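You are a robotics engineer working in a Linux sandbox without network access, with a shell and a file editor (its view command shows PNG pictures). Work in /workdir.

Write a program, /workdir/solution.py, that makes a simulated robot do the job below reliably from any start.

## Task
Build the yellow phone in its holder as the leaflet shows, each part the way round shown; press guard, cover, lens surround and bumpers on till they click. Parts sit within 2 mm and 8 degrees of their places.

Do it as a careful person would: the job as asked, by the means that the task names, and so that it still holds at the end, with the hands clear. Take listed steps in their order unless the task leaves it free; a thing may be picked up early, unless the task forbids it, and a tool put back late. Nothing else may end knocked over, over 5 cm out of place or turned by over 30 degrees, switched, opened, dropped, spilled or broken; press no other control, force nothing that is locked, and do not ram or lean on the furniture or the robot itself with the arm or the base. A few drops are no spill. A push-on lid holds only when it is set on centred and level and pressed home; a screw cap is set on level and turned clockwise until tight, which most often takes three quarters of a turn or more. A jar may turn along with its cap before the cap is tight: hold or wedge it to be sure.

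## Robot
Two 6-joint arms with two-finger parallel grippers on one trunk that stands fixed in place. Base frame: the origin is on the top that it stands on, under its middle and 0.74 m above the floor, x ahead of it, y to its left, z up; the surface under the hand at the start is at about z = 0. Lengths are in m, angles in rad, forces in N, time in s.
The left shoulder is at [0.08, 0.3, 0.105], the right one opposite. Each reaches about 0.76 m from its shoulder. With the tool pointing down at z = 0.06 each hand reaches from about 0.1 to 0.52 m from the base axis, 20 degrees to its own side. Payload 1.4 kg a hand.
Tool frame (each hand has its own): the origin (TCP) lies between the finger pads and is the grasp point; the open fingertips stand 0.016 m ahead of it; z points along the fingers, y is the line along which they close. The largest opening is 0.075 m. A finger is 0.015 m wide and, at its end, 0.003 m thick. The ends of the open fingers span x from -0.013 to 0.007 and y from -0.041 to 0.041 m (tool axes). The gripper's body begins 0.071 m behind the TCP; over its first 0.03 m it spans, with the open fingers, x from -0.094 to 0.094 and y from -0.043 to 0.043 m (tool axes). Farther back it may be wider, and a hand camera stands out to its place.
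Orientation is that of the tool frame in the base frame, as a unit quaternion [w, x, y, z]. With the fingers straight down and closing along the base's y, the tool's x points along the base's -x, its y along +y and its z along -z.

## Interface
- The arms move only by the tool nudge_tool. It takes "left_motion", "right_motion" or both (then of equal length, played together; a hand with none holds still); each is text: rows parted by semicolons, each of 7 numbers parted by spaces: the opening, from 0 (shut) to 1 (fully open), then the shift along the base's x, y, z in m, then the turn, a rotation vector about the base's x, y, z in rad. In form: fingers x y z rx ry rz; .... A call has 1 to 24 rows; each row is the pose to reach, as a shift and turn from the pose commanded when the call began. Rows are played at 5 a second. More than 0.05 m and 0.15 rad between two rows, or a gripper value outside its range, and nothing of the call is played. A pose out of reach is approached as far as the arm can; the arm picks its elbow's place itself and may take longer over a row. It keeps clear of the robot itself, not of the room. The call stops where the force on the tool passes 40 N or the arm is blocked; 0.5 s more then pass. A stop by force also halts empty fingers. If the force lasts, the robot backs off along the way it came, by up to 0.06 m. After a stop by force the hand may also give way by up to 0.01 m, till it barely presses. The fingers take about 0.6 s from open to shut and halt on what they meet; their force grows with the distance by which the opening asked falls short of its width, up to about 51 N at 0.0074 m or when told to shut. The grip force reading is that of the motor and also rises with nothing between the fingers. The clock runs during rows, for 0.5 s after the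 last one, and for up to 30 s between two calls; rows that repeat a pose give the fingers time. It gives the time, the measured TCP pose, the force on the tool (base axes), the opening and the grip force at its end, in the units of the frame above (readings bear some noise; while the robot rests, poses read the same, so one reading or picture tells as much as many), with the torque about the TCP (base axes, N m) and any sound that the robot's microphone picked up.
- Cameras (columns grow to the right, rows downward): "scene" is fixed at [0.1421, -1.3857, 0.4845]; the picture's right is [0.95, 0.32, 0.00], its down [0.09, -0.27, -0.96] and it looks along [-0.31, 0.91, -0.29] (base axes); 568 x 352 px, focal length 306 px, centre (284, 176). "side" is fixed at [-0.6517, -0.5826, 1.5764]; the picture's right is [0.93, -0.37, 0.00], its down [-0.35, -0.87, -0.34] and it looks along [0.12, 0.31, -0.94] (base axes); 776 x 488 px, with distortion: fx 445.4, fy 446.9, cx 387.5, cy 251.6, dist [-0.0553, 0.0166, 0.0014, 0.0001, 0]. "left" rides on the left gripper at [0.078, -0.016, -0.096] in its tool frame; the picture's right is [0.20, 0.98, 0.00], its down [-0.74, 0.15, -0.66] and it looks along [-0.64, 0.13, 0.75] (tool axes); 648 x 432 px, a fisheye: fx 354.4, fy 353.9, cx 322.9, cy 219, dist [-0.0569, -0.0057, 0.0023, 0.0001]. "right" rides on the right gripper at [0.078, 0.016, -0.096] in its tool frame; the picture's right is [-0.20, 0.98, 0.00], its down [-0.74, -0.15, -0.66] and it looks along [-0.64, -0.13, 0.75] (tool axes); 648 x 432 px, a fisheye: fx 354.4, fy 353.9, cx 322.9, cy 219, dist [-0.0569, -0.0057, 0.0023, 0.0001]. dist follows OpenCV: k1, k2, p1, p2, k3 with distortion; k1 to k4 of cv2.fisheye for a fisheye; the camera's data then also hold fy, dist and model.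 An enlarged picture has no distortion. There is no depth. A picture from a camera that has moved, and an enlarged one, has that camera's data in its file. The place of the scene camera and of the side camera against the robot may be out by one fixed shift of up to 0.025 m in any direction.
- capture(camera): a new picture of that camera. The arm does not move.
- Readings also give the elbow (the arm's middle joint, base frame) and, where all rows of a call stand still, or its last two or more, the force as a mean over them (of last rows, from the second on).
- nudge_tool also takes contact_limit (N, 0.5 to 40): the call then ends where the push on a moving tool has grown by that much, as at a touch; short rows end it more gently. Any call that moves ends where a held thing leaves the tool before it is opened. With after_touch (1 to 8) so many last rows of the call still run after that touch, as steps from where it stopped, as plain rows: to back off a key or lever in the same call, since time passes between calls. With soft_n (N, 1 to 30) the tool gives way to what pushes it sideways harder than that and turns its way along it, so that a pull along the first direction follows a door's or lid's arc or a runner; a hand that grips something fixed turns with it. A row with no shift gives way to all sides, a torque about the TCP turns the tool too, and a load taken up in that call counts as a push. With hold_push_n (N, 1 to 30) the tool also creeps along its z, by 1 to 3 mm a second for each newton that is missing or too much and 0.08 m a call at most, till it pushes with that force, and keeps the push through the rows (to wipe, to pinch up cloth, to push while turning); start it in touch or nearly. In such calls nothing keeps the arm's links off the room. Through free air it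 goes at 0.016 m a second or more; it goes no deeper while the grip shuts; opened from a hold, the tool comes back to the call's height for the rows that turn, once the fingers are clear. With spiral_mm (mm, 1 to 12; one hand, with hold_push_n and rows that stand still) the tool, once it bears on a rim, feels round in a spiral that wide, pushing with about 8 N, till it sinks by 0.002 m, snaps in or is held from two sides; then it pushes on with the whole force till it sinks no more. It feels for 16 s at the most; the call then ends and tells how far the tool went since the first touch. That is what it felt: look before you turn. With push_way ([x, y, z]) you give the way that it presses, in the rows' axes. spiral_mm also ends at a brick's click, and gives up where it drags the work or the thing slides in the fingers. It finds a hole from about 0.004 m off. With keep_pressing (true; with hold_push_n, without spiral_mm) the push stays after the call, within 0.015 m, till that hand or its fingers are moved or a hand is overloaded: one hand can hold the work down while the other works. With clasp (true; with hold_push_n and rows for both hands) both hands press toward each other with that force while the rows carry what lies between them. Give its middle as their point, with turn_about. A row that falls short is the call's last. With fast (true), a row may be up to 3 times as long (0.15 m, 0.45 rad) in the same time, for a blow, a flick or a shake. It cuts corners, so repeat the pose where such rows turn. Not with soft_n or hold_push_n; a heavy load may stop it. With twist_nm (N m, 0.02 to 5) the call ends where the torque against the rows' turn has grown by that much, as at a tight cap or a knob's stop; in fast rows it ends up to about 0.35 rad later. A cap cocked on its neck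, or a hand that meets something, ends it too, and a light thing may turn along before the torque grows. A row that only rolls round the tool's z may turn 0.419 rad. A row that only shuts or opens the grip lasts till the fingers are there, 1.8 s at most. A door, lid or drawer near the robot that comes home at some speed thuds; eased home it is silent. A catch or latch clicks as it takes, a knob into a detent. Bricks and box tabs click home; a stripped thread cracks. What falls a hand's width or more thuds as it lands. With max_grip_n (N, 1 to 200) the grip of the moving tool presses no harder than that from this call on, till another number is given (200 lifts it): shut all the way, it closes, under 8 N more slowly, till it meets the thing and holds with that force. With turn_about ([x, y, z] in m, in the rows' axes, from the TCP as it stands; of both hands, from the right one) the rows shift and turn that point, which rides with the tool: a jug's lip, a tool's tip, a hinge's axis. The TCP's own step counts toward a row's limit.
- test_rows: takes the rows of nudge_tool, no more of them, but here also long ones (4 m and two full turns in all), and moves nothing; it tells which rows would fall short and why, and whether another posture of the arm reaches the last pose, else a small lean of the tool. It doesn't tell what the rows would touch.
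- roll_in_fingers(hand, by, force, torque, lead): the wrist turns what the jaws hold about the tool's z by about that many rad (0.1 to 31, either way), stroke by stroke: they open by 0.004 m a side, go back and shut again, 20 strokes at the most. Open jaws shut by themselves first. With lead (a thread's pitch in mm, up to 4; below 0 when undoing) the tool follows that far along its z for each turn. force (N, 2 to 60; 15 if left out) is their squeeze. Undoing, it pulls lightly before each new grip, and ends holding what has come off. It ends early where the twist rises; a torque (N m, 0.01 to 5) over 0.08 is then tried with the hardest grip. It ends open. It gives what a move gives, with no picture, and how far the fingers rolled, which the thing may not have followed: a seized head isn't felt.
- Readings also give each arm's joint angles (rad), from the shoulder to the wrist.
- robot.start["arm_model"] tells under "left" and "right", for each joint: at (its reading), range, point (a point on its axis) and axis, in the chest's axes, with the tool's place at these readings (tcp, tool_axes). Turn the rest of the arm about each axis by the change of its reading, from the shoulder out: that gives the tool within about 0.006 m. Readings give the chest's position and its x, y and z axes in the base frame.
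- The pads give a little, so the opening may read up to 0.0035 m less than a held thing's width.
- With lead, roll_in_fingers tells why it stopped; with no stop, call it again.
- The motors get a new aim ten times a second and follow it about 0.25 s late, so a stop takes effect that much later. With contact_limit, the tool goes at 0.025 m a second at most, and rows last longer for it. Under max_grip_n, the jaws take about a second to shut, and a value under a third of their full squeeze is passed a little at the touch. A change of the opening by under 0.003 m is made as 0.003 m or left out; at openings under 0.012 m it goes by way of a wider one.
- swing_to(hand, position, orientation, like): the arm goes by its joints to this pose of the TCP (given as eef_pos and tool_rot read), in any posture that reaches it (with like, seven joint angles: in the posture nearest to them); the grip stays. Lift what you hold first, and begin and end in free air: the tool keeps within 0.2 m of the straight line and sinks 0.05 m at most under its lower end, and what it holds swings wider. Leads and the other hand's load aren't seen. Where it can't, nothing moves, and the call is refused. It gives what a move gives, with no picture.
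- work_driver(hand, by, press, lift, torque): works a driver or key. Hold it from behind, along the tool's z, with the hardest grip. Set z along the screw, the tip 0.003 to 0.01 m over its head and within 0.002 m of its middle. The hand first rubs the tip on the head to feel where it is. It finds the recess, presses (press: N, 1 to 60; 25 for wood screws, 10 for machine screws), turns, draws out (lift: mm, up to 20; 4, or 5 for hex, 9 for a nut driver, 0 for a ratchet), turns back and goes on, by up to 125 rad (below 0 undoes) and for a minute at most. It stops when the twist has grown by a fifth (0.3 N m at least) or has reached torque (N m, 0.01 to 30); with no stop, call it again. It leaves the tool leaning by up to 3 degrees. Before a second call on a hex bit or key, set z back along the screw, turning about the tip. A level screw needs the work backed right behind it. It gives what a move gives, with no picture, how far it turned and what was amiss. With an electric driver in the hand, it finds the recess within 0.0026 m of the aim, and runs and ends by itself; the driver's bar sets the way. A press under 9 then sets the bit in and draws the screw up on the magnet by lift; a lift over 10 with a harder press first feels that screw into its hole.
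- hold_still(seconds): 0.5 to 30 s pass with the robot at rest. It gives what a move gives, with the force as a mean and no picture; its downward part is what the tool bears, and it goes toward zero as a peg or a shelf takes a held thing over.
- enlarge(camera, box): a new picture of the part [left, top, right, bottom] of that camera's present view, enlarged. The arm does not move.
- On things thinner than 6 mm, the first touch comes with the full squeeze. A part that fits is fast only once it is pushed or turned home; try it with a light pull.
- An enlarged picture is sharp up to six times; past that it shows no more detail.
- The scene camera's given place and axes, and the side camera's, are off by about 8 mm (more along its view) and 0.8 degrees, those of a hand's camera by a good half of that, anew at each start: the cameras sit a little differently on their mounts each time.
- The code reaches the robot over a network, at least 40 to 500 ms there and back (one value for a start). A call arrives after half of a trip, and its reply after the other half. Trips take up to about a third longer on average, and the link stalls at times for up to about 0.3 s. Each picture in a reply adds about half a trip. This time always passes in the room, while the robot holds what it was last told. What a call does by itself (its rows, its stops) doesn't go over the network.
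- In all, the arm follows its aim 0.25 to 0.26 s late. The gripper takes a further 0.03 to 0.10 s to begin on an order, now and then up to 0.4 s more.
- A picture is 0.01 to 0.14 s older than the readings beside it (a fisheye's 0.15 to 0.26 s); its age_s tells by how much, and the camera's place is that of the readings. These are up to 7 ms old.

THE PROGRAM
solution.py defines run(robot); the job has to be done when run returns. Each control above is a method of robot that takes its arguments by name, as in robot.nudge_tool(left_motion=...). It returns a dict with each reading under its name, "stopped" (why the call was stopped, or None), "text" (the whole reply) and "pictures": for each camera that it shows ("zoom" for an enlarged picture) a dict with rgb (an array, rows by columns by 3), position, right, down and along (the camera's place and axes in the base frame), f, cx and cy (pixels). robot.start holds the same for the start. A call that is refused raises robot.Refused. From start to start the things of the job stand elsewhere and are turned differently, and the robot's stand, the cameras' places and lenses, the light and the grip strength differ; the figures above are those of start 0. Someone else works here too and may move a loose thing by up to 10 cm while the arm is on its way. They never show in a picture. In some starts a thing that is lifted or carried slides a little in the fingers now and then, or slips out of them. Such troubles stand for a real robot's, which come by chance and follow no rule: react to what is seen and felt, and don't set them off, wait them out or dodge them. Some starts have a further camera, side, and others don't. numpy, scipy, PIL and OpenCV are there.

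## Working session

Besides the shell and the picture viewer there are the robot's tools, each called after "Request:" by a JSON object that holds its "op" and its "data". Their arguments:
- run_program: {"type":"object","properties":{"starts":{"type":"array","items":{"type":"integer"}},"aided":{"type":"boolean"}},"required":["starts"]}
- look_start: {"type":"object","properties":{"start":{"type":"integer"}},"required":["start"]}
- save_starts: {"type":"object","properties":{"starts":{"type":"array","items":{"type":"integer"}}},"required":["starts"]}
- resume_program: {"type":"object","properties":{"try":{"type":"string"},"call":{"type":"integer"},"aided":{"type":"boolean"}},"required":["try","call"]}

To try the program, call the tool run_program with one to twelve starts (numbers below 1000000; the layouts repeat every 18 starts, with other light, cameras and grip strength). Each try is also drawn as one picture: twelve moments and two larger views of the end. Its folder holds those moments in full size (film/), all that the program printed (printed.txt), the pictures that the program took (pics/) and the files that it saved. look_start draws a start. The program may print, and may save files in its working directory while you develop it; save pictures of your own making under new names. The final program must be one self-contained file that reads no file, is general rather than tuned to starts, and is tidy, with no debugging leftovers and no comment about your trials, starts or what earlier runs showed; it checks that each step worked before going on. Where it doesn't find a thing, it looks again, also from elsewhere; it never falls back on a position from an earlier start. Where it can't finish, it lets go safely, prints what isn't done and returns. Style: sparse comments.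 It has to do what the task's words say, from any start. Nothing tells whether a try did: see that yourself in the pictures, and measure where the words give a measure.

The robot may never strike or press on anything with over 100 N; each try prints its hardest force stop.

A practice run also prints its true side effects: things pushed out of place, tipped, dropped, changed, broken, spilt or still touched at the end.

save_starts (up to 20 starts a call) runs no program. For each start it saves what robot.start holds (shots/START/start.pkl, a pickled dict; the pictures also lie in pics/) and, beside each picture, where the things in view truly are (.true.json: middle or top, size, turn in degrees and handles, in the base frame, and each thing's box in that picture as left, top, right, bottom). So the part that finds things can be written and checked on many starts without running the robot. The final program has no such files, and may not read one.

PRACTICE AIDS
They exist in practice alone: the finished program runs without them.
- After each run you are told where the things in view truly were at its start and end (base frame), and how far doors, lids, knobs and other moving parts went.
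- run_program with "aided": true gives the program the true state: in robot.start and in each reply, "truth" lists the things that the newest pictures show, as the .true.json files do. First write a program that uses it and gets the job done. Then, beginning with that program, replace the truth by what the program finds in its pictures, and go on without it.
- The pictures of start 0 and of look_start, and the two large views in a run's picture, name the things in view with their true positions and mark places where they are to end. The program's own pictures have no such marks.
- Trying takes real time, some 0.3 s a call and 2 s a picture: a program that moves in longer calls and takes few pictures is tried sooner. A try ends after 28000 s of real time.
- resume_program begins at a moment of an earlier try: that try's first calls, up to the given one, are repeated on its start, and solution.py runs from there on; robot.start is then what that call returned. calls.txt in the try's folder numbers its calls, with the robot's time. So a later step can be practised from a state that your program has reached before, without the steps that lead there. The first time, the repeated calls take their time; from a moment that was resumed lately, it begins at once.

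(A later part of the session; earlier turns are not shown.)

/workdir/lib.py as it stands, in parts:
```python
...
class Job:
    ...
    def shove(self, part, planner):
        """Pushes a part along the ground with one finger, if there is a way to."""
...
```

Request:
{"op": "run_program", "data": {"starts": [162,163,164,165,166,167,168,169], "aided": true}}

```text
start 162: the program ran to its end; ended at 10677 s after 4426 calls; force stops 0; side effects: none; picture: runs/038_start162/film.png
truly, at the start (base frame, m): large camera module middle [0.479, 0.233, 0.013], turned 152.0 degrees; blue camera module middle [0.427, 0.002, 0.013], turned 84.0 degrees; selfie camera module middle [0.53, 0.277, 0.003], turned -36.0 degrees; red earpiece middle [0.319, 0.161, 0.012], turned 174.0 degrees; vibration motor middle [0.291, 0.067, 0.012], turned -114.0 degrees; black loudspeaker middle [0.534, -0.156, 0.013], turned -79.0 degrees; green port board middle [0.365, -0.18, 0.018], turned -90.0 degrees; green logic board middle [0.45, 0.125, 0.018], turned -90.0 degrees; orange-banded battery middle [0.432, -0.13, 0.013], turned 103.0 degrees; white board guard middle [0.45, 0.195, 0.018], turned -90.0 degrees; ribbed back cover middle [0.48, -0.01, 0.019], turned -90.0 degrees; silver lens surround middle [0.465, -0.225, 0.018], turned -90.0 degrees; orange corner bumper middle [0.257, -0.075, 0.012], turned 71.0 degrees; orange corner bumper middle [0.245, -0.223, 0.012], turned 120.0 degrees; orange corner bumper middle [0.238, -0.299, 0.003], turned -180.0 degrees; yellow polishing cloth middle [0.458, -0.439, 0.016], its own corners [[0.453, -0.442, 0.001], [0.412, -0.531, 0.002], [0.473, -0.547, 0.009], [0.538, -0.322, 0.003]], 36% lying open
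truly, at the end (base frame, m): blue camera module middle [0.428, -0.001, 0.013], turned 83.0 degrees; red earpiece middle [0.32, 0.158, 0.012], turned 174.0 degrees; vibration motor middle [0.352, -0.067, 0.016], turned -90.0 degrees; black loudspeaker middle [0.535, -0.159, 0.013], turned -79.0 degrees; green port board middle [0.326, 0.108, 0.011], turned -121.0 degrees; green logic board middle [0.372, 0.021, 0.015], turned -89.0 degrees; orange-banded battery middle [0.371, -0.024, 0.017], turned -90.0 degrees; white board guard middle [0.371, 0.021, 0.019], turned -89.0 degrees; ribbed back cover middle [0.371, -0.014, 0.024], turned -90.0 degrees; silver lens surround middle [0.371, 0.043, 0.026], turned 90.0 degrees; orange corner bumper middle [0.246, -0.226, 0.012], turned 120.0 degrees; orange corner bumper middle [0.238, -0.299, 0.003], turned -180.0 degrees; yellow polishing cloth middle [0.458, -0.439, 0.016], its own corners [[0.453, -0.442, 0.001], [0.412, -0.531, 0.002], [0.473, -0.547, 0.009], [0.538, -0.322, 0.003]], 36% lying open; purple screen cloth middle [0.467, 0.458, 0.014], its own corners [[0.36, 0.502, 0.009], [0.376, 0.479, 0.001], [0.546, 0.434, 0.001], [0.541, 0.54, 0.001]], 36% lying open; grey work board middle [0.42, -0.275, -0.156], turned -90.0 degrees; blue pressure bar middle [0.485, -0.528, -0.151], turned -90.0 degrees
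logic board: it slipped out of the fingers
logic board: it slipped out of the fingers
selfie camera: it slipped out of the fingers
port board: it slipped out of the fingers
port board: the fingers did not get hold of the port board
port board: the fingers did not get hold of the port board
port board: the fingers did not get hold of the port board
port board: it slipped out of the fingers
LOST the port board is not in its place
vibration motor: it slipped out of the fingers
vibration motor: it slipped out of the fingers
guard: it slipped out of the fingers
guard: it slipped out of the fingers
battery: it slipped out of the fingers
battery: it slipped out of the fingers
cover: it slipped out of the fingers
cover: the fingers did not get hold of the cover
cover: it slipped out of the fingers
lens surround: it slipped out of the fingers
lens surround: it slipped out of the fingers
lens surround: the lens surround did not go home
lens surround: the lens surround did not go home
lens surround: the lens surround did not go home
lens surround: the lens surround did not go home
lens surround: the lens surround did not go home
lens surround: the lens surround did not go home
lens surround: the lens surround did not go home
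lens surround: it slipped out of the fingers
lens surround: the lens surround did not go home
lens surround: the lens surround did not go home
lens surround: the lens surround did not go home
lens surround: the lens surround did not go home
lens surround: the lens surround did not go home
lens surround: the lens surround did not go home
lens surround: the lens surround did not go home
lens surround: the lens surround did not go home
lens surround: the lens surround did not go home
lens surround: the lens surround did not go home
lens surround: the lens surround did not go home
lens surround: the lens surround did not go home
LOST the lens surround is not in its place

start 163: the program ran to its end; ended at 5737 s after 2663 calls; force stops 0; side effects: none; picture: runs/038_start163/film.png
truly, at the start (base frame, m): large camera module middle [0.4, 0.332, 0.004], turned -129.0 degrees; blue camera module middle [0.272, 0.146, 0.013], turned -177.0 degrees; selfie camera module middle [0.282, 0.287, 0.012], turned -56.0 degrees; black loudspeaker middle [0.28, -0.092, 0.013], turned 127.0 degrees; green port board middle [0.265, -0.13, 0.018], turned -90.0 degrees; green logic board middle [0.35, 0.175, 0.018], turned -90.0 degrees; orange-banded battery middle [0.405, -0.108, 0.013], turned 104.0 degrees; white board guard middle [0.35, 0.245, 0.018], turned -90.0 degrees; ribbed back cover middle [0.38, 0.04, 0.019], turned -90.0 degrees; silver lens surround middle [0.365, -0.175, 0.018], turned -90.0 degrees; yellow polishing cloth middle [0.358, -0.389, 0.016], its own corners [[0.353, -0.392, 0.001], [0.312, -0.481, 0.002], [0.373, -0.497, 0.009], [0.438, -0.272, 0.003]], 36% lying open; purple screen cloth middle [0.367, 0.508, 0.014],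 its own corners [[0.26, 0.552, 0.009], [0.276, 0.529, 0.001], [0.446, 0.484, 0.001], [0.441, 0.59, 0.001]], 36% lying open; blue work board middle [0.28, 0.04, 0.009], turned -90.0 degrees; yellow phone frame middle [0.27, 0.04, 0.016], turned -90.0 degrees; phone building leaflet middle [0.555, 0.034, 0.133], turned -90.0 degrees
truly, at the end (base frame, m): large camera module middle [0.4, 0.332, 0.004], turned -129.0 degrees; blue camera module middle [0.272, 0.146, 0.013], turned -177.0 degrees; red earpiece middle [0.23, 0.2, 0.012], turned 110.0 degrees; vibration motor middle [0.266, -0.011, 0.016], turned 90.0 degrees; black loudspeaker middle [0.28, -0.092, 0.013], turned 127.0 degrees; green port board middle [0.33, -0.078, 0.011], turned 60.0 degrees; green logic board middle [0.271, 0.074, 0.015], turned -90.0 degrees; orange-banded battery middle [0.27, 0.03, 0.017], turned -90.0 degrees; white board guard middle [0.27, 0.075, 0.019], turned 90.0 degrees; ribbed back cover middle [0.27, 0.04, 0.024], turned -90.0 degrees; silver lens surround middle [0.27, 0.097, 0.027], turned -91.0 degrees; orange corner bumper middle [0.161, 0.1, 0.012], turned -118.0 degrees; orange corner bumper middle [0.106, -0.174, 0.003], turned -102.0 degrees; orange corner bumper middle [0.148, -0.171, 0.012], turned -109.0 degrees; yellow polishing cloth middle [0.358, -0.389, 0.016], its own corners [[0.353, -0.392, 0.001], [0.312, -0.481, 0.002], [0.373, -0.497, 0.009], [0.438, -0.272, 0.003]], 36% lying open; purple screen cloth middle [0.367, 0.508, 0.014], its own corners [[0.26, 0.552, 0.009], [0.276, 0.529, 0.001], [0.446, 0.484, 0.001], [0.441, 0.59, 0.001]], 36% lying open
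logic board: it slipped out of the fingers
logic board: it slipped out of the fingers
selfie camera: it slipped out of the fingers
port board: it slipped out of the fingers
LOST the port board is not in its place
vibration motor: it slipped out of the fingers
vibration motor: the vibration motor is not as it was
vibration motor: the vibration motor is not as it was
LOST the vibration motor was not found
guard: it slipped out of the fingers
guard: it slipped out of the fingers
battery: it slipped out of the fingers
battery: it slipped out of the fingers
cover: it slipped out of the fingers
cover: the fingers did not get hold of the cover
cover: it slipped out of the fingers
lens surround: it slipped out of the fingers
lens surround: it slipped out of the fingers

start 164: the program ran to its end; ended at 4965 s after 2054 calls; force stops 0; side effects: none; picture: runs/038_start164/film.png
truly, at the start (base frame, m): large camera module middle [0.538, 0.107, 0.013], turned -72.0 degrees; blue camera module middle [0.442, 0.282, 0.004], turned -109.0 degrees; selfie camera module middle [0.417, 0.133, 0.012], turned -47.0 degrees; black loudspeaker middle [0.365, -0.125, 0.013], turned -90.0 degrees; green port board middle [0.365, -0.18, 0.018], turned -90.0 degrees; green logic board middle [0.45, 0.125, 0.018], turned -90.0 degrees; orange-banded battery middle [0.445, -0.144, 0.013], turned 111.0 degrees; white board guard middle [0.45, 0.195, 0.018], turned -90.0 degrees; ribbed back cover middle [0.48, -0.01, 0.019], turned -90.0 degrees; silver lens surround middle [0.465, -0.225, 0.018], turned -90.0 degrees; orange corner bumper middle [0.329, 0.14, 0.012], turned 42.0 degrees; orange corner bumper middle [0.252, -0.298, 0.003], turned 143.0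 degrees; orange corner bumper middle [0.288, -0.143, 0.012], turned 71.0 degrees; yellow polishing cloth middle [0.458, -0.439, 0.016], its own corners [[0.453, -0.442, 0.001], [0.412, -0.531, 0.002], [0.473, -0.547, 0.009], [0.538, -0.322, 0.003]], 36% lying open; purple screen cloth middle [0.467, 0.458, 0.014], its own corners [[0.36, 0.502, 0.009], [0.376, 0.479, 0.001], [0.546, 0.434, 0.001], [0.541, 0.54, 0.001]], 36% lying open; grey work board middle [0.42, -0.275, -0.156], turned -90.0 degrees
truly, at the end (base frame, m): large camera module middle [0.538, 0.107, 0.013], turned -72.0 degrees; selfie camera module middle [0.393, 0.046, 0.016], turned 180.0 degrees; red earpiece middle [0.235, 0.145, 0.012], turned 178.0 degrees; vibration motor middle [0.35, -0.063, 0.016], turned -91.0 degrees; black loudspeaker middle [0.364, -0.126, 0.013], turned -90.0 degrees; green port board middle [0.369, -0.063, 0.015], turned -91.0 degrees; green logic board middle [0.371, 0.024, 0.015], turned -91.0 degrees; orange-banded battery middle [0.37, -0.02, 0.017], turned -91.0 degrees; white board guard middle [0.37, 0.024, 0.019], turned 90.0 degrees; ribbed back cover middle [0.37, -0.01, 0.024], turned -91.0 degrees; silver lens surround middle [0.371, 0.047, 0.027], turned 88.0 degrees; orange corner bumper middle [0.329, 0.14, 0.012], turned 42.0 degrees; orange corner bumper middle [0.252, -0.298, 0.003], turned 143.0 degrees; orange corner bumper middle [0.288, -0.143, 0.012], turned 72.0 degrees; yellow polishing cloth middle [0.458, -0.439, 0.016], its own corners [[0.453, -0.442, 0.001], [0.412, -0.531, 0.002], [0.473, -0.547, 0.009], [0.538, -0.322, 0.003]], 36% lying open; purple screen cloth middle [0.467, 0.458, 0.014], its own corners [[0.36, 0.502, 0.009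], [0.376, 0.479, 0.001], [0.546, 0.434, 0.001], [0.541, 0.54, 0.001]], 36% lying open
logic board: it slipped out of the fingers
logic board: it slipped out of the fingers
selfie camera: it slipped out of the fingers
port board: it slipped out of the fingers
port board: the fingers did not get hold of the port board
port board: the fingers did not get hold of the port board
port board: the fingers did not get hold of the port board
port board: the fingers did not get hold of the port board
port board: the fingers did not get hold of the port board
LOST the port board is not in its place
vibration motor: it slipped out of the fingers
vibration motor: it slipped out of the fingers
guard: it slipped out of the fingers
guard: it slipped out of the fingers
battery: it slipped out of the fingers
battery: it slipped out of the fingers
battery: it slipped out of the fingers
battery: the battery is not as it was
battery: the fingers did not get hold of the battery
cover: the fingers did not get hold of the cover
cover: it slipped out of the fingers
cover: it slipped out of the fingers
lens surround: it slipped out of the fingers
lens surround: it slipped out of the fingers

start 165: the program ran to its end; ended at 6177 s after 2975 calls; force stops 0; side effects: none; picture: runs/038_start165/film.png
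truly, at the start (base frame, m): large camera module middle [0.36, 0.065, 0.013], turned -90.0 degrees; blue camera module middle [0.464, 0.228, 0.004], turned 72.0 degrees; selfie camera module middle [0.505, 0.081, 0.012], turned 88.0 degrees; vibration motor middle [0.335, 0.04, 0.012], turned 90.0 degrees; black loudspeaker middle [0.525, -0.153, 0.013], turned -158.0 degrees; green port board middle [0.365, -0.23, 0.018], turned -90.0 degrees; green logic board middle [0.45, 0.075, 0.018], turned -90.0 degrees; orange-banded battery middle [0.465, -0.2, 0.013], turned -90.0 degrees; white board guard middle [0.45, 0.145, 0.018], turned -90.0 degrees; ribbed back cover middle [0.48, -0.06, 0.019], turned -90.0 degrees; silver lens surround middle [0.465, -0.275, 0.018], turned -90.0 degrees; orange corner bumper middle [0.331, -0.227, 0.012], turned 164.0 degrees; orange corner bumper middle [0.268, -0.319, 0.003], turned 122.0 degrees; orange corner bumper middle [0.306, -0.36, 0.003], turned 13.0 degrees; purple screen cloth middle [0.467, 0.408, 0.014], its own corners [[0.36, 0.452, 0.009], [0.376, 0.429, 0.001], [0.546, 0.384, 0.001], [0.541, 0.49, 0.001]], 36% lying open; yellow polishing cloth middle [0.458, -0.489, 0.016], its own corners [[0.453, -0.492, 0.001], [0.412, -0.581, 0.002], [0.473, -0.597, 0.009], [0.538, -0.372, 0.003]], 36% lying open
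truly, at the end (base frame, m): large camera module middle [0.36, 0.065, 0.013], turned -90.0 degrees; selfie camera module middle [0.393, -0.003, 0.016], turned 180.0 degrees; red earpiece middle [0.298, 0.016, 0.012], turned -80.0 degrees; vibration motor middle [0.354, -0.11, 0.019], turned -180.0 degrees; black loudspeaker middle [0.525, -0.153, 0.013], turned -158.0 degrees; green port board middle [0.28, 0.065, 0.011], turned 60.0 degrees; green logic board middle [0.371, -0.026, 0.015], turned -90.0 degrees; orange-banded battery middle [0.371, -0.071, 0.017], turned -90.0 degrees; white board guard middle [0.37, -0.026, 0.019], turned 90.0 degrees; ribbed back cover middle [0.39, -0.088, 0.027], turned 148.0 degrees; orange corner bumper middle [0.331, -0.227, 0.012], turned 164.0 degrees; orange corner bumper middle [0.268, -0.319, 0.003], turned 122.0 degrees; orange corner bumper middle [0.306, -0.36, 0.003], turned 13.0 degrees; yellow polishing cloth middle [0.458, -0.489, 0.016], its own corners [[0.453, -0.492, 0.001], [0.412, -0.581, 0.002], [0.473, -0.597, 0.009], [0.538, -0.372, 0.003]], 36% lying open; purple screen cloth middle [0.467, 0.408, 0.014], its own corners [[0.36, 0.452, 0.009], [0.376, 0.429, 0.001], [0.546, 0.384, 0.001], [0.541, 0.49, 0.001]], 36% lying open; blue pressure bar middle [0.355, -0.523, -0.151], turned -90.0 degrees
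logic board: it slipped out of the fingers
logic board: it slipped out of the fingers
selfie camera: it slipped out of the fingers
port board: it slipped out of the fingers
port board: the fingers did not get hold of the port board
port board: the fingers did not get hold of the port board
LOST the port board is not in its place
vibration motor: it slipped out of the fingers
LOST the vibration motor was not found
guard: it slipped out of the fingers
guard: it slipped out of the fingers
battery: it slipped out of the fingers
battery: it slipped out of the fingers
cover: it slipped out of the fingers
cover: it slipped out of the fingers
lens surround: it slipped out of the fingers
lens surround: it slipped out of the fingers
lens surround: the lens surround did not go home
LOST the lens surround was not found

start 166: the program ran to its end; ended at 11575 s after 5306 calls; force stops 4, the hardest at 40 N; side effects: none; picture: runs/038_start166/film.png
truly, at the start (base frame, m): large camera module middle [0.449, 0.305, 0.004], turned -44.0 degrees; blue camera module middle [0.404, 0.347, 0.004], turned -132.0 degrees; selfie camera module middle [0.503, 0.114, 0.003], turned -163.0 degrees; red earpiece middle [0.275, 0.21, 0.012], turned -16.0 degrees; black loudspeaker middle [0.302, -0.083, 0.013], turned 175.0 degrees; green port board middle [0.315, -0.13, 0.018], turned -90.0 degrees; green logic board middle [0.4, 0.175, 0.018], turned -90.0 degrees; orange-banded battery middle [0.469, -0.08, 0.013], turned 163.0 degrees; white board guard middle [0.4, 0.245, 0.018], turned -90.0 degrees; ribbed back cover middle [0.43, 0.04, 0.019], turned -90.0 degrees; silver lens surround middle [0.415, -0.175, 0.018], turned -90.0 degrees; yellow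 polishing cloth middle [0.408, -0.389, 0.016], its own corners [[0.403, -0.392, 0.001], [0.362, -0.481, 0.002], [0.423, -0.497, 0.009], [0.488, -0.272, 0.003]], 36% lying open; purple screen cloth middle [0.417, 0.508, 0.014], its own corners [[0.31, 0.552, 0.009], [0.326, 0.529, 0.001], [0.496, 0.484, 0.001], [0.491, 0.59, 0.001]], 36% lying open; yellow phone frame middle [0.32, 0.04, 0.016], turned -90.0 degrees; blue work board middle [0.33, 0.04, 0.009], turned -90.0 degrees; grey work board middle [0.37, -0.225, -0.156], turned -90.0 degrees
truly, at the end (base frame, m): selfie camera module middle [0.343, 0.096, 0.016], turned -89.0 degrees; red earpiece middle [0.275, 0.209, 0.012], turned -16.0 degrees; vibration motor middle [0.323, -0.017, 0.016], turned -90.0 degrees; black loudspeaker middle [0.302, -0.084, 0.013], turned 175.0 degrees; green port board middle [0.304, 0.073, 0.018], turned -111.0 degrees; green logic board middle [0.32, 0.074, 0.015], turned -90.0 degrees; orange-banded battery middle [0.32, 0.029, 0.017], turned -90.0 degrees; white board guard middle [0.32, 0.086, 0.021], turned -93.0 degrees; ribbed back cover middle [0.32, 0.039, 0.026], turned -90.0 degrees; silver lens surround middle [0.345, -0.035, 0.025], turned 167.0 degrees; orange corner bumper middle [0.096, 0.02, 0.003], turned 23.0 degrees; orange corner bumper middle [0.146, -0.204, 0.003], turned -91.0 degrees; orange corner bumper middle [0.155, -0.232, 0.003], turned 123.0 degrees; orange corner bumper middle [0.228, -0.095, 0.012], turned -47.0 degrees; yellow polishing cloth middle [0.408, -0.389, 0.016], its own corners [[0.403, -0.392, 0.001], [0.362, -0.481, 0.002], [0.423, -0.497, 0.009], [0.488, -0.272, 0.003]], 36% lying open; purple screen cloth middle [0.417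, 0.508, 0.014], its own corners [[0.31, 0.552, 0.009], [0.326, 0.529, 0.001], [0.496, 0.484, 0.001], [0.491, 0.59, 0.001]], 36% lying open
logic board: it slipped out of the fingers
logic board: the logic board is not as it was
logic board: it slipped out of the fingers
selfie camera: it slipped out of the fingers
port board: it slipped out of the fingers
LOST the port board was not found
vibration motor: it slipped out of the fingers
vibration motor: it slipped out of the fingers
vibration motor: the fingers did not get hold of the vibration motor
LOST the vibration motor was not found
guard: it slipped out of the fingers
guard: it slipped out of the fingers
guard: the guard did not go home
guard: the guard did not go home
guard: the guard did not go home
guard: the guard did not go home
guard: the guard did not go home
guard: the guard did not go home
guard: the guard did not go home
guard: the guard did not go home
guard: the guard did not go home
guard: the guard did not go home
guard: the guard did not go home
battery: it slipped out of the fingers
battery: it slipped out of the fingers
cover: it slipped out of the fingers
cover: the cover is not as it was
cover: it slipped out of the fingers
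cover: the cover did not go home
cover: the cover did not go home
cover: the cover did not go home
lens surround: it slipped out of the fingers
lens surround: it slipped out of the fingers
LOST the lens surround was not found

start 167: the program ran to its end; ended at 32446 s after 13681 calls; force stops 1, the hardest at 40 N; side effects: none; picture: runs/038_start167/film.png
truly, at the start (base frame, m): large camera module middle [0.426, 0.083, 0.013], turned -142.0 degrees; blue camera module middle [0.488, 0.162, 0.013], turned 93.0 degrees; selfie camera module middle [0.441, 0.234, 0.012], turned 107.0 degrees; vibration motor middle [0.291, 0.087, 0.012], turned -156.0 degrees; black loudspeaker middle [0.526, -0.193, 0.013], turned -130.0 degrees; green port board middle [0.365, -0.18, 0.018], turned -90.0 degrees; green logic board middle [0.45, 0.125, 0.018], turned -90.0 degrees; orange-banded battery middle [0.416, -0.165, 0.013], turned -84.0 degrees; white board guard middle [0.45, 0.195, 0.018], turned -90.0 degrees; ribbed back cover middle [0.48, -0.01, 0.019], turned -90.0 degrees; silver lens surround middle [0.465, -0.225, 0.018], turned -90.0 degrees; orange corner bumper middle [0.321, 0.14, 0.012], turned -48.0 degrees; orange corner bumper middle [0.277, -0.274, 0.003], turned -162.0 degrees; orange corner bumper middle [0.307, -0.144, 0.012], turned 16.0 degrees; yellow polishing cloth middle [0.458, -0.439, 0.016], its own corners [[0.453, -0.442, 0.001], [0.412, -0.531, 0.002], [0.473, -0.547, 0.009], [0.538, -0.322, 0.003]], 36% lying open; purple screen cloth middle [0.467, 0.458, 0.014], its own corners [[0.36, 0.502, 0.009], [0.376, 0.479, 0.001], [0.546, 0.434, 0.001], [0.541, 0.54, 0.001]], 36% lying open
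truly, at the end (base frame, m): large camera module middle [0.434, 0.084, 0.013], turned -142.0 degrees; red earpiece middle [0.268, -0.018, 0.012], turned 11.0 degrees; vibration motor middle [0.357, -0.045, 0.016], turned 0.0 degrees; black loudspeaker middle [0.533, -0.193, 0.013], turned -130.0 degrees; green port board middle [0.364, -0.059, 0.016], turned 180.0 degrees; green logic board middle [0.377, 0.025, 0.015], turned -90.0 degrees; orange-banded battery middle [0.377, -0.02, 0.02], turned -90.0 degrees; white board guard middle [0.376, 0.024, 0.018], turned -90.0 degrees; ribbed back cover middle [0.375, -0.011, 0.027], turned -90.0 degrees; silver lens surround middle [0.38, 0.054, 0.027], turned 75.0 degrees; orange corner bumper middle [0.328, 0.141, 0.012], turned -48.0 degrees; orange corner bumper middle [0.277, -0.274, 0.003], turned -162.0 degrees; orange corner bumper middle [0.314, -0.143, 0.012], turned 16.0 degrees; yellow polishing cloth middle [0.458, -0.439, 0.016], its own corners [[0.453, -0.442, 0.001], [0.412, -0.531, 0.002], [0.473, -0.547, 0.009], [0.538, -0.322, 0.003]], 36% lying open; purple screen cloth middle [0.467, 0.458, 0.014], its own corners [[0.36, 0.502, 0.009], [0.376, 0.479, 0.001], [0.546, 0.434, 0.001], [0.541, 0.54, 0.001]], 36% lying open; blue pressure bar middle [0.485, -0.528, -0.151], turned -90.0 degrees
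: the battery did not go home
battery: it slipped out of the fingers
battery: the battery did not go home
battery: it slipped out of the fingers
battery: the battery did not go home
battery: it slipped out of the fingers
battery: the battery did not go home
battery: it slipped out of the fingers
battery: the battery did not go home
battery: the battery did not go home
battery: the battery did not go home
battery: the battery did not go home
battery: the battery did not go home
battery: it slipped out of the fingers
battery: the battery did not go home
battery: the fingers did not get hold of the battery
battery: it slipped out of the fingers
battery: the battery did not go home
battery: the battery did not go home
battery: it slipped out of the fingers
battery: the battery did not go home
LOST the battery is not in its place
cover: it slipped out of the fingers
cover: it slipped out of the fingers
cover: the cover did not go home
cover: the cover did not go home
cover: the cover did not go home
cover: the cover did not go home
cover: the fingers did not get hold of the cover
cover: the cover did not go home
cover: the cover did not go home
cover: the cover did not go home
cover: the cover did not go home
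cover: the cover did not go home
cover: the cover did not go home
cover: the cover did not go home
cover: it slipped out of the fingers
cover: the cover did not go home
cover: the cover did not go home
cover: the cover did not go home
cover: the cover did not go home
cover: the cover did not go home
cover: the cover did not go home
cover: the cover did not go home
LOST the cover is not in its place
lens surround: it slipped out of the fingers
lens surround: it slipped out of the fingers
lens surround: the lens surround did not go home
lens surround: the lens surround did not go home
lens surround: the fingers did not get hold of the lens surround
lens surround: the lens surround did not go home
lens surround: the fingers did not get hold of the lens surround
lens surround: the lens surround did not go home
lens surround: the lens surround did not go home
lens surround: the lens surround did not go home
lens surround: it slipped out of the fingers
lens surround: the lens surround did not go home
lens surround: the lens surround did not go home
lens surround: the lens surround is not as it was
lens surround: the fingers did not get hold of the lens surround
lens surround: the fingers did not get hold of the lens surround
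LOST the lens surround was not found

start 168: the program ran to its end; ended at 6758 s after 3476 calls; force stops 0; side effects: none; picture: runs/038_start168/film.png
truly, at the start (base frame, m): blue camera module middle [0.42, 0.248, 0.006], turned -152.0 degrees; selfie camera module middle [0.404, 0.085, 0.012], turned -110.0 degrees; black loudspeaker middle [0.527, -0.118, 0.013], turned 109.0 degrees; green port board middle [0.365, -0.18, 0.018], turned -90.0 degrees; green logic board middle [0.45, 0.125, 0.018], turned -90.0 degrees; orange-banded battery middle [0.436, -0.157, 0.013], turned 29.0 degrees; white board guard middle [0.45, 0.195, 0.018], turned -90.0 degrees; ribbed back cover middle [0.48, -0.01, 0.019], turned -90.0 degrees; silver lens surround middle [0.465, -0.225, 0.018], turned -90.0 degrees; orange corner bumper middle [0.25, -0.25, 0.012], turned 106.0 degrees; yellow polishing cloth middle [0.458, -0.439, 0.016], its own corners [[0.453, -0.442, 0.001], [0.412, -0.531, 0.002], [0.473, -0.547, 0.009], [0.538, -0.322, 0.003]], 36% lying open; purple screen cloth middle [0.467, 0.458, 0.014], its own corners [[0.36, 0.502, 0.009], [0.376, 0.479, 0.001], [0.546, 0.434, 0.001], [0.541, 0.54, 0.001]], 36% lying open; grey work board middle [0.42, -0.275, -0.156], turned -90.0 degrees; yellow phone frame middle [0.37, -0.01, 0.016], turned -90.0 degrees; blue work board middle [0.38, -0.01, 0.009], turned -90.0 degrees; blue pressure bar middle [0.485, -0.528, -0.151], turned -90.0 degrees
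truly, at the end (base frame, m): selfie camera module middle [0.392, 0.046, 0.016], turned -180.0 degrees; red earpiece middle [0.183, 0.038, 0.003], turned 146.0 degrees; black loudspeaker middle [0.527, -0.118, 0.013], turned 109.0 degrees; green port board middle [0.37, -0.063, 0.015], turned -90.0 degrees; green logic board middle [0.271, -0.022, 0.011], turned 90.0 degrees; orange-banded battery middle [0.369, -0.02, 0.017], turned -90.0 degrees; white board guard middle [0.37, 0.024, 0.019], turned -90.0 degrees; ribbed back cover middle [0.37, -0.01, 0.024], turned -90.0 degrees; silver lens surround middle [0.37, 0.047, 0.027], turned -90.0 degrees; orange corner bumper middle [0.277, 0.034, 0.012], turned -38.0 degrees; orange corner bumper middle [0.25, -0.25, 0.012], turned 106.0 degrees; yellow polishing cloth middle [0.458, -0.439, 0.016], its own corners [[0.453, -0.442, 0.001], [0.412, -0.531, 0.002], [0.473, -0.547, 0.009], [0.538, -0.322, 0.003]], 36% lying open; purple screen cloth middle [0.467, 0.458, 0.014], its own corners [[0.36, 0.502, 0.009], [0.376, 0.479, 0.001], [0.546, 0.434, 0.001], [0.541, 0.54, 0.001]], 36% lying open; blue pressure bar middle [0.485, -0.528, -0.151], turned -90.0 degrees; grey work board middle [0.42, -0.275, -0.156], turned -90.0 degrees
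logic board: it slipped out of the fingers
logic board: it slipped out of the fingers
logic board: it slipped out of the fingers
logic board: it slipped out of the fingers
logic board: it slipped out of the fingers
LOST the logic board is not in its place
selfie camera: it slipped out of the fingers
port board: it slipped out of the fingers
port board: it slipped out of the fingers
port board: it slipped out of the fingers
vibration motor: it slipped out of the fingers
guard: it slipped out of the fingers
guard: it slipped out of the fingers
battery: it slipped out of the fingers
battery: it slipped out of the fingers
battery: it slipped out of the fingers
cover: it slipped out of the fingers
cover: it slipped out of the fingers
lens surround: it slipped out of the fingers
lens surround: it slipped out of the fingers

start 169: the program ran to its end; ended at 7282 s after 3571 calls; force stops 1, the hardest at 40 N; side effects: none; picture: runs/038_start169/film.png
truly, at the start (base frame, m): large camera module middle [0.457, 0.186, 0.013], turned 172.0 degrees; selfie camera module middle [0.434, 0.091, 0.012], turned -7.0 degrees; vibration motor middle [0.291, 0.072, 0.012], turned -98.0 degrees; black loudspeaker middle [0.411, -0.102, 0.013], turned 129.0 degrees; green port board middle [0.365, -0.08, 0.018], turned -90.0 degrees; green logic board middle [0.45, 0.225, 0.018], turned -90.0 degrees; orange-banded battery middle [0.465, -0.05, 0.013], turned -90.0 degrees; white board guard middle [0.45, 0.295, 0.018], turned -90.0 degrees; ribbed back cover middle [0.48, 0.09, 0.019], turned -90.0 degrees; silver lens surround middle [0.465, -0.125, 0.018], turned -90.0 degrees; orange corner bumper middle [0.327, -0.071, 0.012], turned 14.0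 degrees; orange corner bumper middle [0.311, -0.113, 0.012], turned -95.0 degrees; orange corner bumper middle [0.312, -0.24, 0.003], turned -75.0 degrees; yellow polishing cloth middle [0.458, -0.339, 0.016], its own corners [[0.453, -0.342, 0.001], [0.412, -0.431, 0.002], [0.473, -0.447, 0.009], [0.538, -0.222, 0.003]], 36% lying open; yellow phone frame middle [0.37, 0.09, 0.016], turned -90.0 degrees; blue work board middle [0.38, 0.09, 0.009], turned -90.0 degrees
truly, at the end (base frame, m): large camera module middle [0.457, 0.185, 0.013], turned 172.0 degrees; blue camera module middle [0.507, 0.208, 0.013], turned 171.0 degrees; selfie camera module middle [0.393, 0.145, 0.016], turned -90.0 degrees; red earpiece middle [0.23, 0.17, 0.012], turned 143.0 degrees; vibration motor middle [0.352, 0.035, 0.016], turned -90.0 degrees; black loudspeaker middle [0.411, -0.103, 0.013], turned 129.0 degrees; green port board middle [0.371, 0.035, 0.015], turned -90.0 degrees; green logic board middle [0.37, 0.122, 0.015], turned -90.0 degrees; orange-banded battery middle [0.37, 0.078, 0.017], turned -90.0 degrees; white board guard middle [0.371, 0.123, 0.019], turned -90.0 degrees; ribbed back cover middle [0.371, 0.088, 0.024], turned -90.0 degrees; silver lens surround middle [0.37, 0.145, 0.026], turned 90.0 degrees; orange corner bumper middle [0.327, -0.072, 0.012], turned 14.0 degrees; orange corner bumper middle [0.311, -0.114, 0.012], turned -95.0 degrees; orange corner bumper middle [0.312, -0.24, 0.003], turned -75.0 degrees; yellow polishing cloth middle [0.458, -0.339, 0.016], its own corners [[0.453, -0.342, 0.001], [0.412, -0.431, 0.002], [0.473, -0.447, 0.009], [0.538, -0.222, 0.003]], 36% lying open
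logic board: it slipped out of the fingers
logic board: it slipped out of the fingers
selfie camera: it slipped out of the fingers
port board: it slipped out of the fingers
port board: the port board did not go home
port board: the fingers did not get hold of the port board
port board: the fingers did not get hold of the port board
vibration motor: it slipped out of the fingers
vibration motor: it slipped out of the fingers
guard: it slipped out of the fingers
guard: it slipped out of the fingers
battery: it slipped out of the fingers
battery: it slipped out of the fingers
cover: it slipped out of the fingers
cover: it slipped out of the fingers
lens surround: it slipped out of the fingers
lens surround: it slipped out of the fingers
lens surround: the lens surround did not go home
lens surround: the lens surround did not go home
lens surround: the lens surround did not go home
lens surround: the lens surround did not go home
lens surround: the lens surround did not go home
lens surround: it slipped out of the fingers
lens surround: the lens surround did not go home
lens surround: the lens surround did not go home
lens surround: the lens surround did not go home
lens surround: the lens surround did not go home
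lens surround: the lens surround did not go home
lens surround: the lens surround did not go home
lens surround: the lens surround did not go home
lens surround: the lens surround did not go home
lens surround: the lens surround did not go home
lens surround: the lens surround did not go home
lens surround: the lens surround did not go home
lens surround: the lens surround did not go home
lens surround: the lens surround did not go home
lens surround: the lens surround did not go home
lens surround: the lens surround did not go home
lens surround: the lens surround did not go home
LOST the lens surround is not in its place
```

```bash
cd /workdir
python3 dev/p.py 038_start162 x | cut -c1-330 | head -32
```

```text
## 038_start162
208 logic l f c5.0 t8/8 w25 g h-0.6 DROP !!slipped i i i
339 logic r f c12.9 t0/0 w25 g h-0.8 DROP !!slipped i i i
631 selfie l f c5.4 t8/8 w10 g g h-1.0 DROP !!slipped i
930 port r f c4.5 t0/0 w16 g h-1.0 DROP !!slipped i i
994 port r r c2.7 t0/0 w21 g h-21.0 !!the fingers did not get hold of the port board i i i
1072 port l r c9.0 t7/2 w21 g h-21.0 !!the fingers did not get hold of the port board i i i
1139 port l r c7.5 t7/1 w21 g g h-21.0 !!the fingers did not get hold of the port board i i i
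2327 port r r c2.1 t0/0 w16 g h-0.8 SLIDE0.4/7 BROKEN !!slipped i i
2708 port l r c2.1 t0/0 w16 g g h-0.8 SLIDE0.6/8 !!LOST i
2804 motor r f c1.3 t0/0 w9 g h-1.0 DROP !!slipped i i i s*5 i i i i i i s*30 i i i i i i i i i i i i i i i i i i i i i i i i i i s*5 i i i i i i s*30 i i i i i
3796 motor r f c1.5 t8/7 w9 g h-1.0 DROP !!slipped i
4042 guard l f c1.2 t8/8 w28 g g h-0.9 DROP !!slipped i i i
4138 guard l f c2.0 t16/19 w28 g h-0.9 DROP !!slipped i i i
4413 batter r f c3.7 t0/0 w55 g h-0.6 DROP !!slipped i i i
4606 batter r f c1.4 t0/0 w60 g h-0.8 DROP !!slipped i i i
4924 cover r f c4.5 t16/16 w59 g h-0.8 DROP !!slipped i i i
5074 cover r f c2.0 t0/0 w59 g h-59.4 !!the fingers did not get hold of the cover i
5116 cover l f c3.0 t0/0 w59 g h-0.8 DROP !!slipped i i i
5496 surrou l f c1.8 t0/0 w19 g h-1.0 DROP !!slipped i
5557 surrou l f c2.7 t0/0 w34 g g g g g h-1.1 DROP !!slipped i i s i i i
5789 surrou l f c1.8 t0/0 w19 g g h-1.0 m1.4 m0.8 down4.5/2.8/0.9 m0.5 down4.5/2.8/-1.2 m0.6 down4.5/2.8/1.4 m0.5 down4.5/2.8/0.8 d0.0 L(0.3 -0.1 0.2 t1 y-0) P0:0.0 L(0.5 -0.2 0.1 t2 y1) P4:0.0 L(-0.1 -0.1 0.1 t1 y1) P6:0.0 !!the lens surround did not go home i
6081 surrou l f c2.1 t0/0 w19 g h-1.0 m0.3 m0.2 down4.5/2.8/0.6 d0.0 L(0.4 0.0 0.1 t1 y-0) P0:0.0 L(0.3 -0.0 0.1 t1 y1) P4:0.0 L(0.3 -0.1 0.1 t2 y1) P6:0.0 !!the lens surround did not go home i
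6322 surrou l f c2.1 t0/0 w19 g h-1.0 m0.3 m1.2 down4.5/2.8/-0.4 m0.3 down4.5/2.8/0.7 d0.0 L(-0.0 -0.2 0.2 t1 y-0) P0:0.0 L(0.0 -0.2 0.1 t2 y1) P4:0.0 L(-0.1 -0.2 0.1 t2 y1) P6:0.0 !!the lens surround did not go home i
6570 surrou l f c2.1 t0/0 w19 g h-1.0 m0.6 m1.1 down4.5/2.8/1.3 m1.1 down4.5/2.8/0.4 m0.8 down4.5/2.8/1.8 m0.2 down4.5/2.8/0.2 d0.0 L(0.1 -0.3 0.1 t1 y-0) P0:0.0 L(0.0 -0.2 0.1 t1 y0) P4:0.0 L(-0.1 -0.2 0.1 t1 y1) P6:0.0 !!the lens surround did not go home i
6822 surrou l f c2.1 t0/0 w19 g h-1.0 m0.8 m0.4 down4.5/2.8/-0.1 d0.0 L(0.0 -0.3 0.2 t1 y-0) P0:0.0 L(-0.1 0.0 0.1 t1 y1) P4:0.0 L(-0.1 -0.2 0.1 t1 y1) P6:0.0 !!the lens surround did not go home i
7052 surrou l f c2.1 t0/0 w19 g h-1.0 m0.9 m1.1 down4.5/2.8/0.0 m0.1 down4.5/2.8/0.3 d0.0 L(-0.0 0.1 0.2 t1 y-0) P0:0.0 L(0.1 -0.1 0.1 t2 y0) P4:0.0 L(0.1 -0.2 0.1 t2 y1) P6:0.0 !!the lens surround did not go home i
7290 surrou l f c2.1 t0/0 w19 g g g h-1.0 m0.5 m0.7 down4.5/2.8/-0.6 m0.6 down4.5/2.8/0.2 m0.8 down4.5/2.8/0.2 m0.3 down4.5/2.8/-0.2 d0.0 L(-0.1 -0.3 0.3 t1 y-0) P0:0.0 L(0.1 -0.3 0.1 t1 y0) P4:0.0 L(-0.0 -0.2 0.1 t2 y1) P6:0.0 !!the lens surround did not go home i
7582 surrou l f c2.1 t0/0 w19 g h-1.0 m0.4 m1.4 down4.5/2.8/-1.0 BROKEN !!slipped i i i L(2.4 -0.2 0.5 t3 y1) P0:0.0 L(2.4 -0.1 0.6 t3 y-0) STRAY P4:0.0 L(3.0 -0.2 0.6 t3 y0) P6:0.0 !!the lens surround did not go home i i i
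7839 surrou l f c1.7 t0/4 w19 g h-0.8 m1.3 m0.9 down4.5/2.8/0.1 m1.2 down4.5/2.8/0.9 m0.4 down4.5/2.8/-0.3 d0.0 L(0.3 -0.2 0.2 t1 y-0) P0:0.0 L(0.4 -0.3 0.1 t1 y1) P4:0.0 L(-0.0 -0.2 0.1 t1 y1) P6:0.0 !!the lens surround did not go home i
8089 surrou l f c2.2 t0/0 w19 g h-1.0 m0.8 m0.3 down4.5/2.8/0.0 d0.0 L(0.4 -0.3 0.2 t1 y0) P0:0.0 L(0.3 -0.2 0.1 t1 y1) P4:0.0 L(-0.1 -0.1 0.1 t1 y1) P6:0.0 !!the lens surround did not go home i
8314 surrou l f c2.1 t0/0 w19 g h-1.0 m0.3 m1.2 down4.5/2.8/0.7 m0.7 down4.5/2.8/-1.1 m0.2 down4.5/2.8/0.4 d0.0 L(0.2 -0.1 0.2 t1 y-0) P0:0.0 L(0.3 -0.2 0.1 t1 y0) P4:0.0 L(-0.0 -0.1 0.1 t1 y1) P6:0.0 !!the lens surround did not go home i
```

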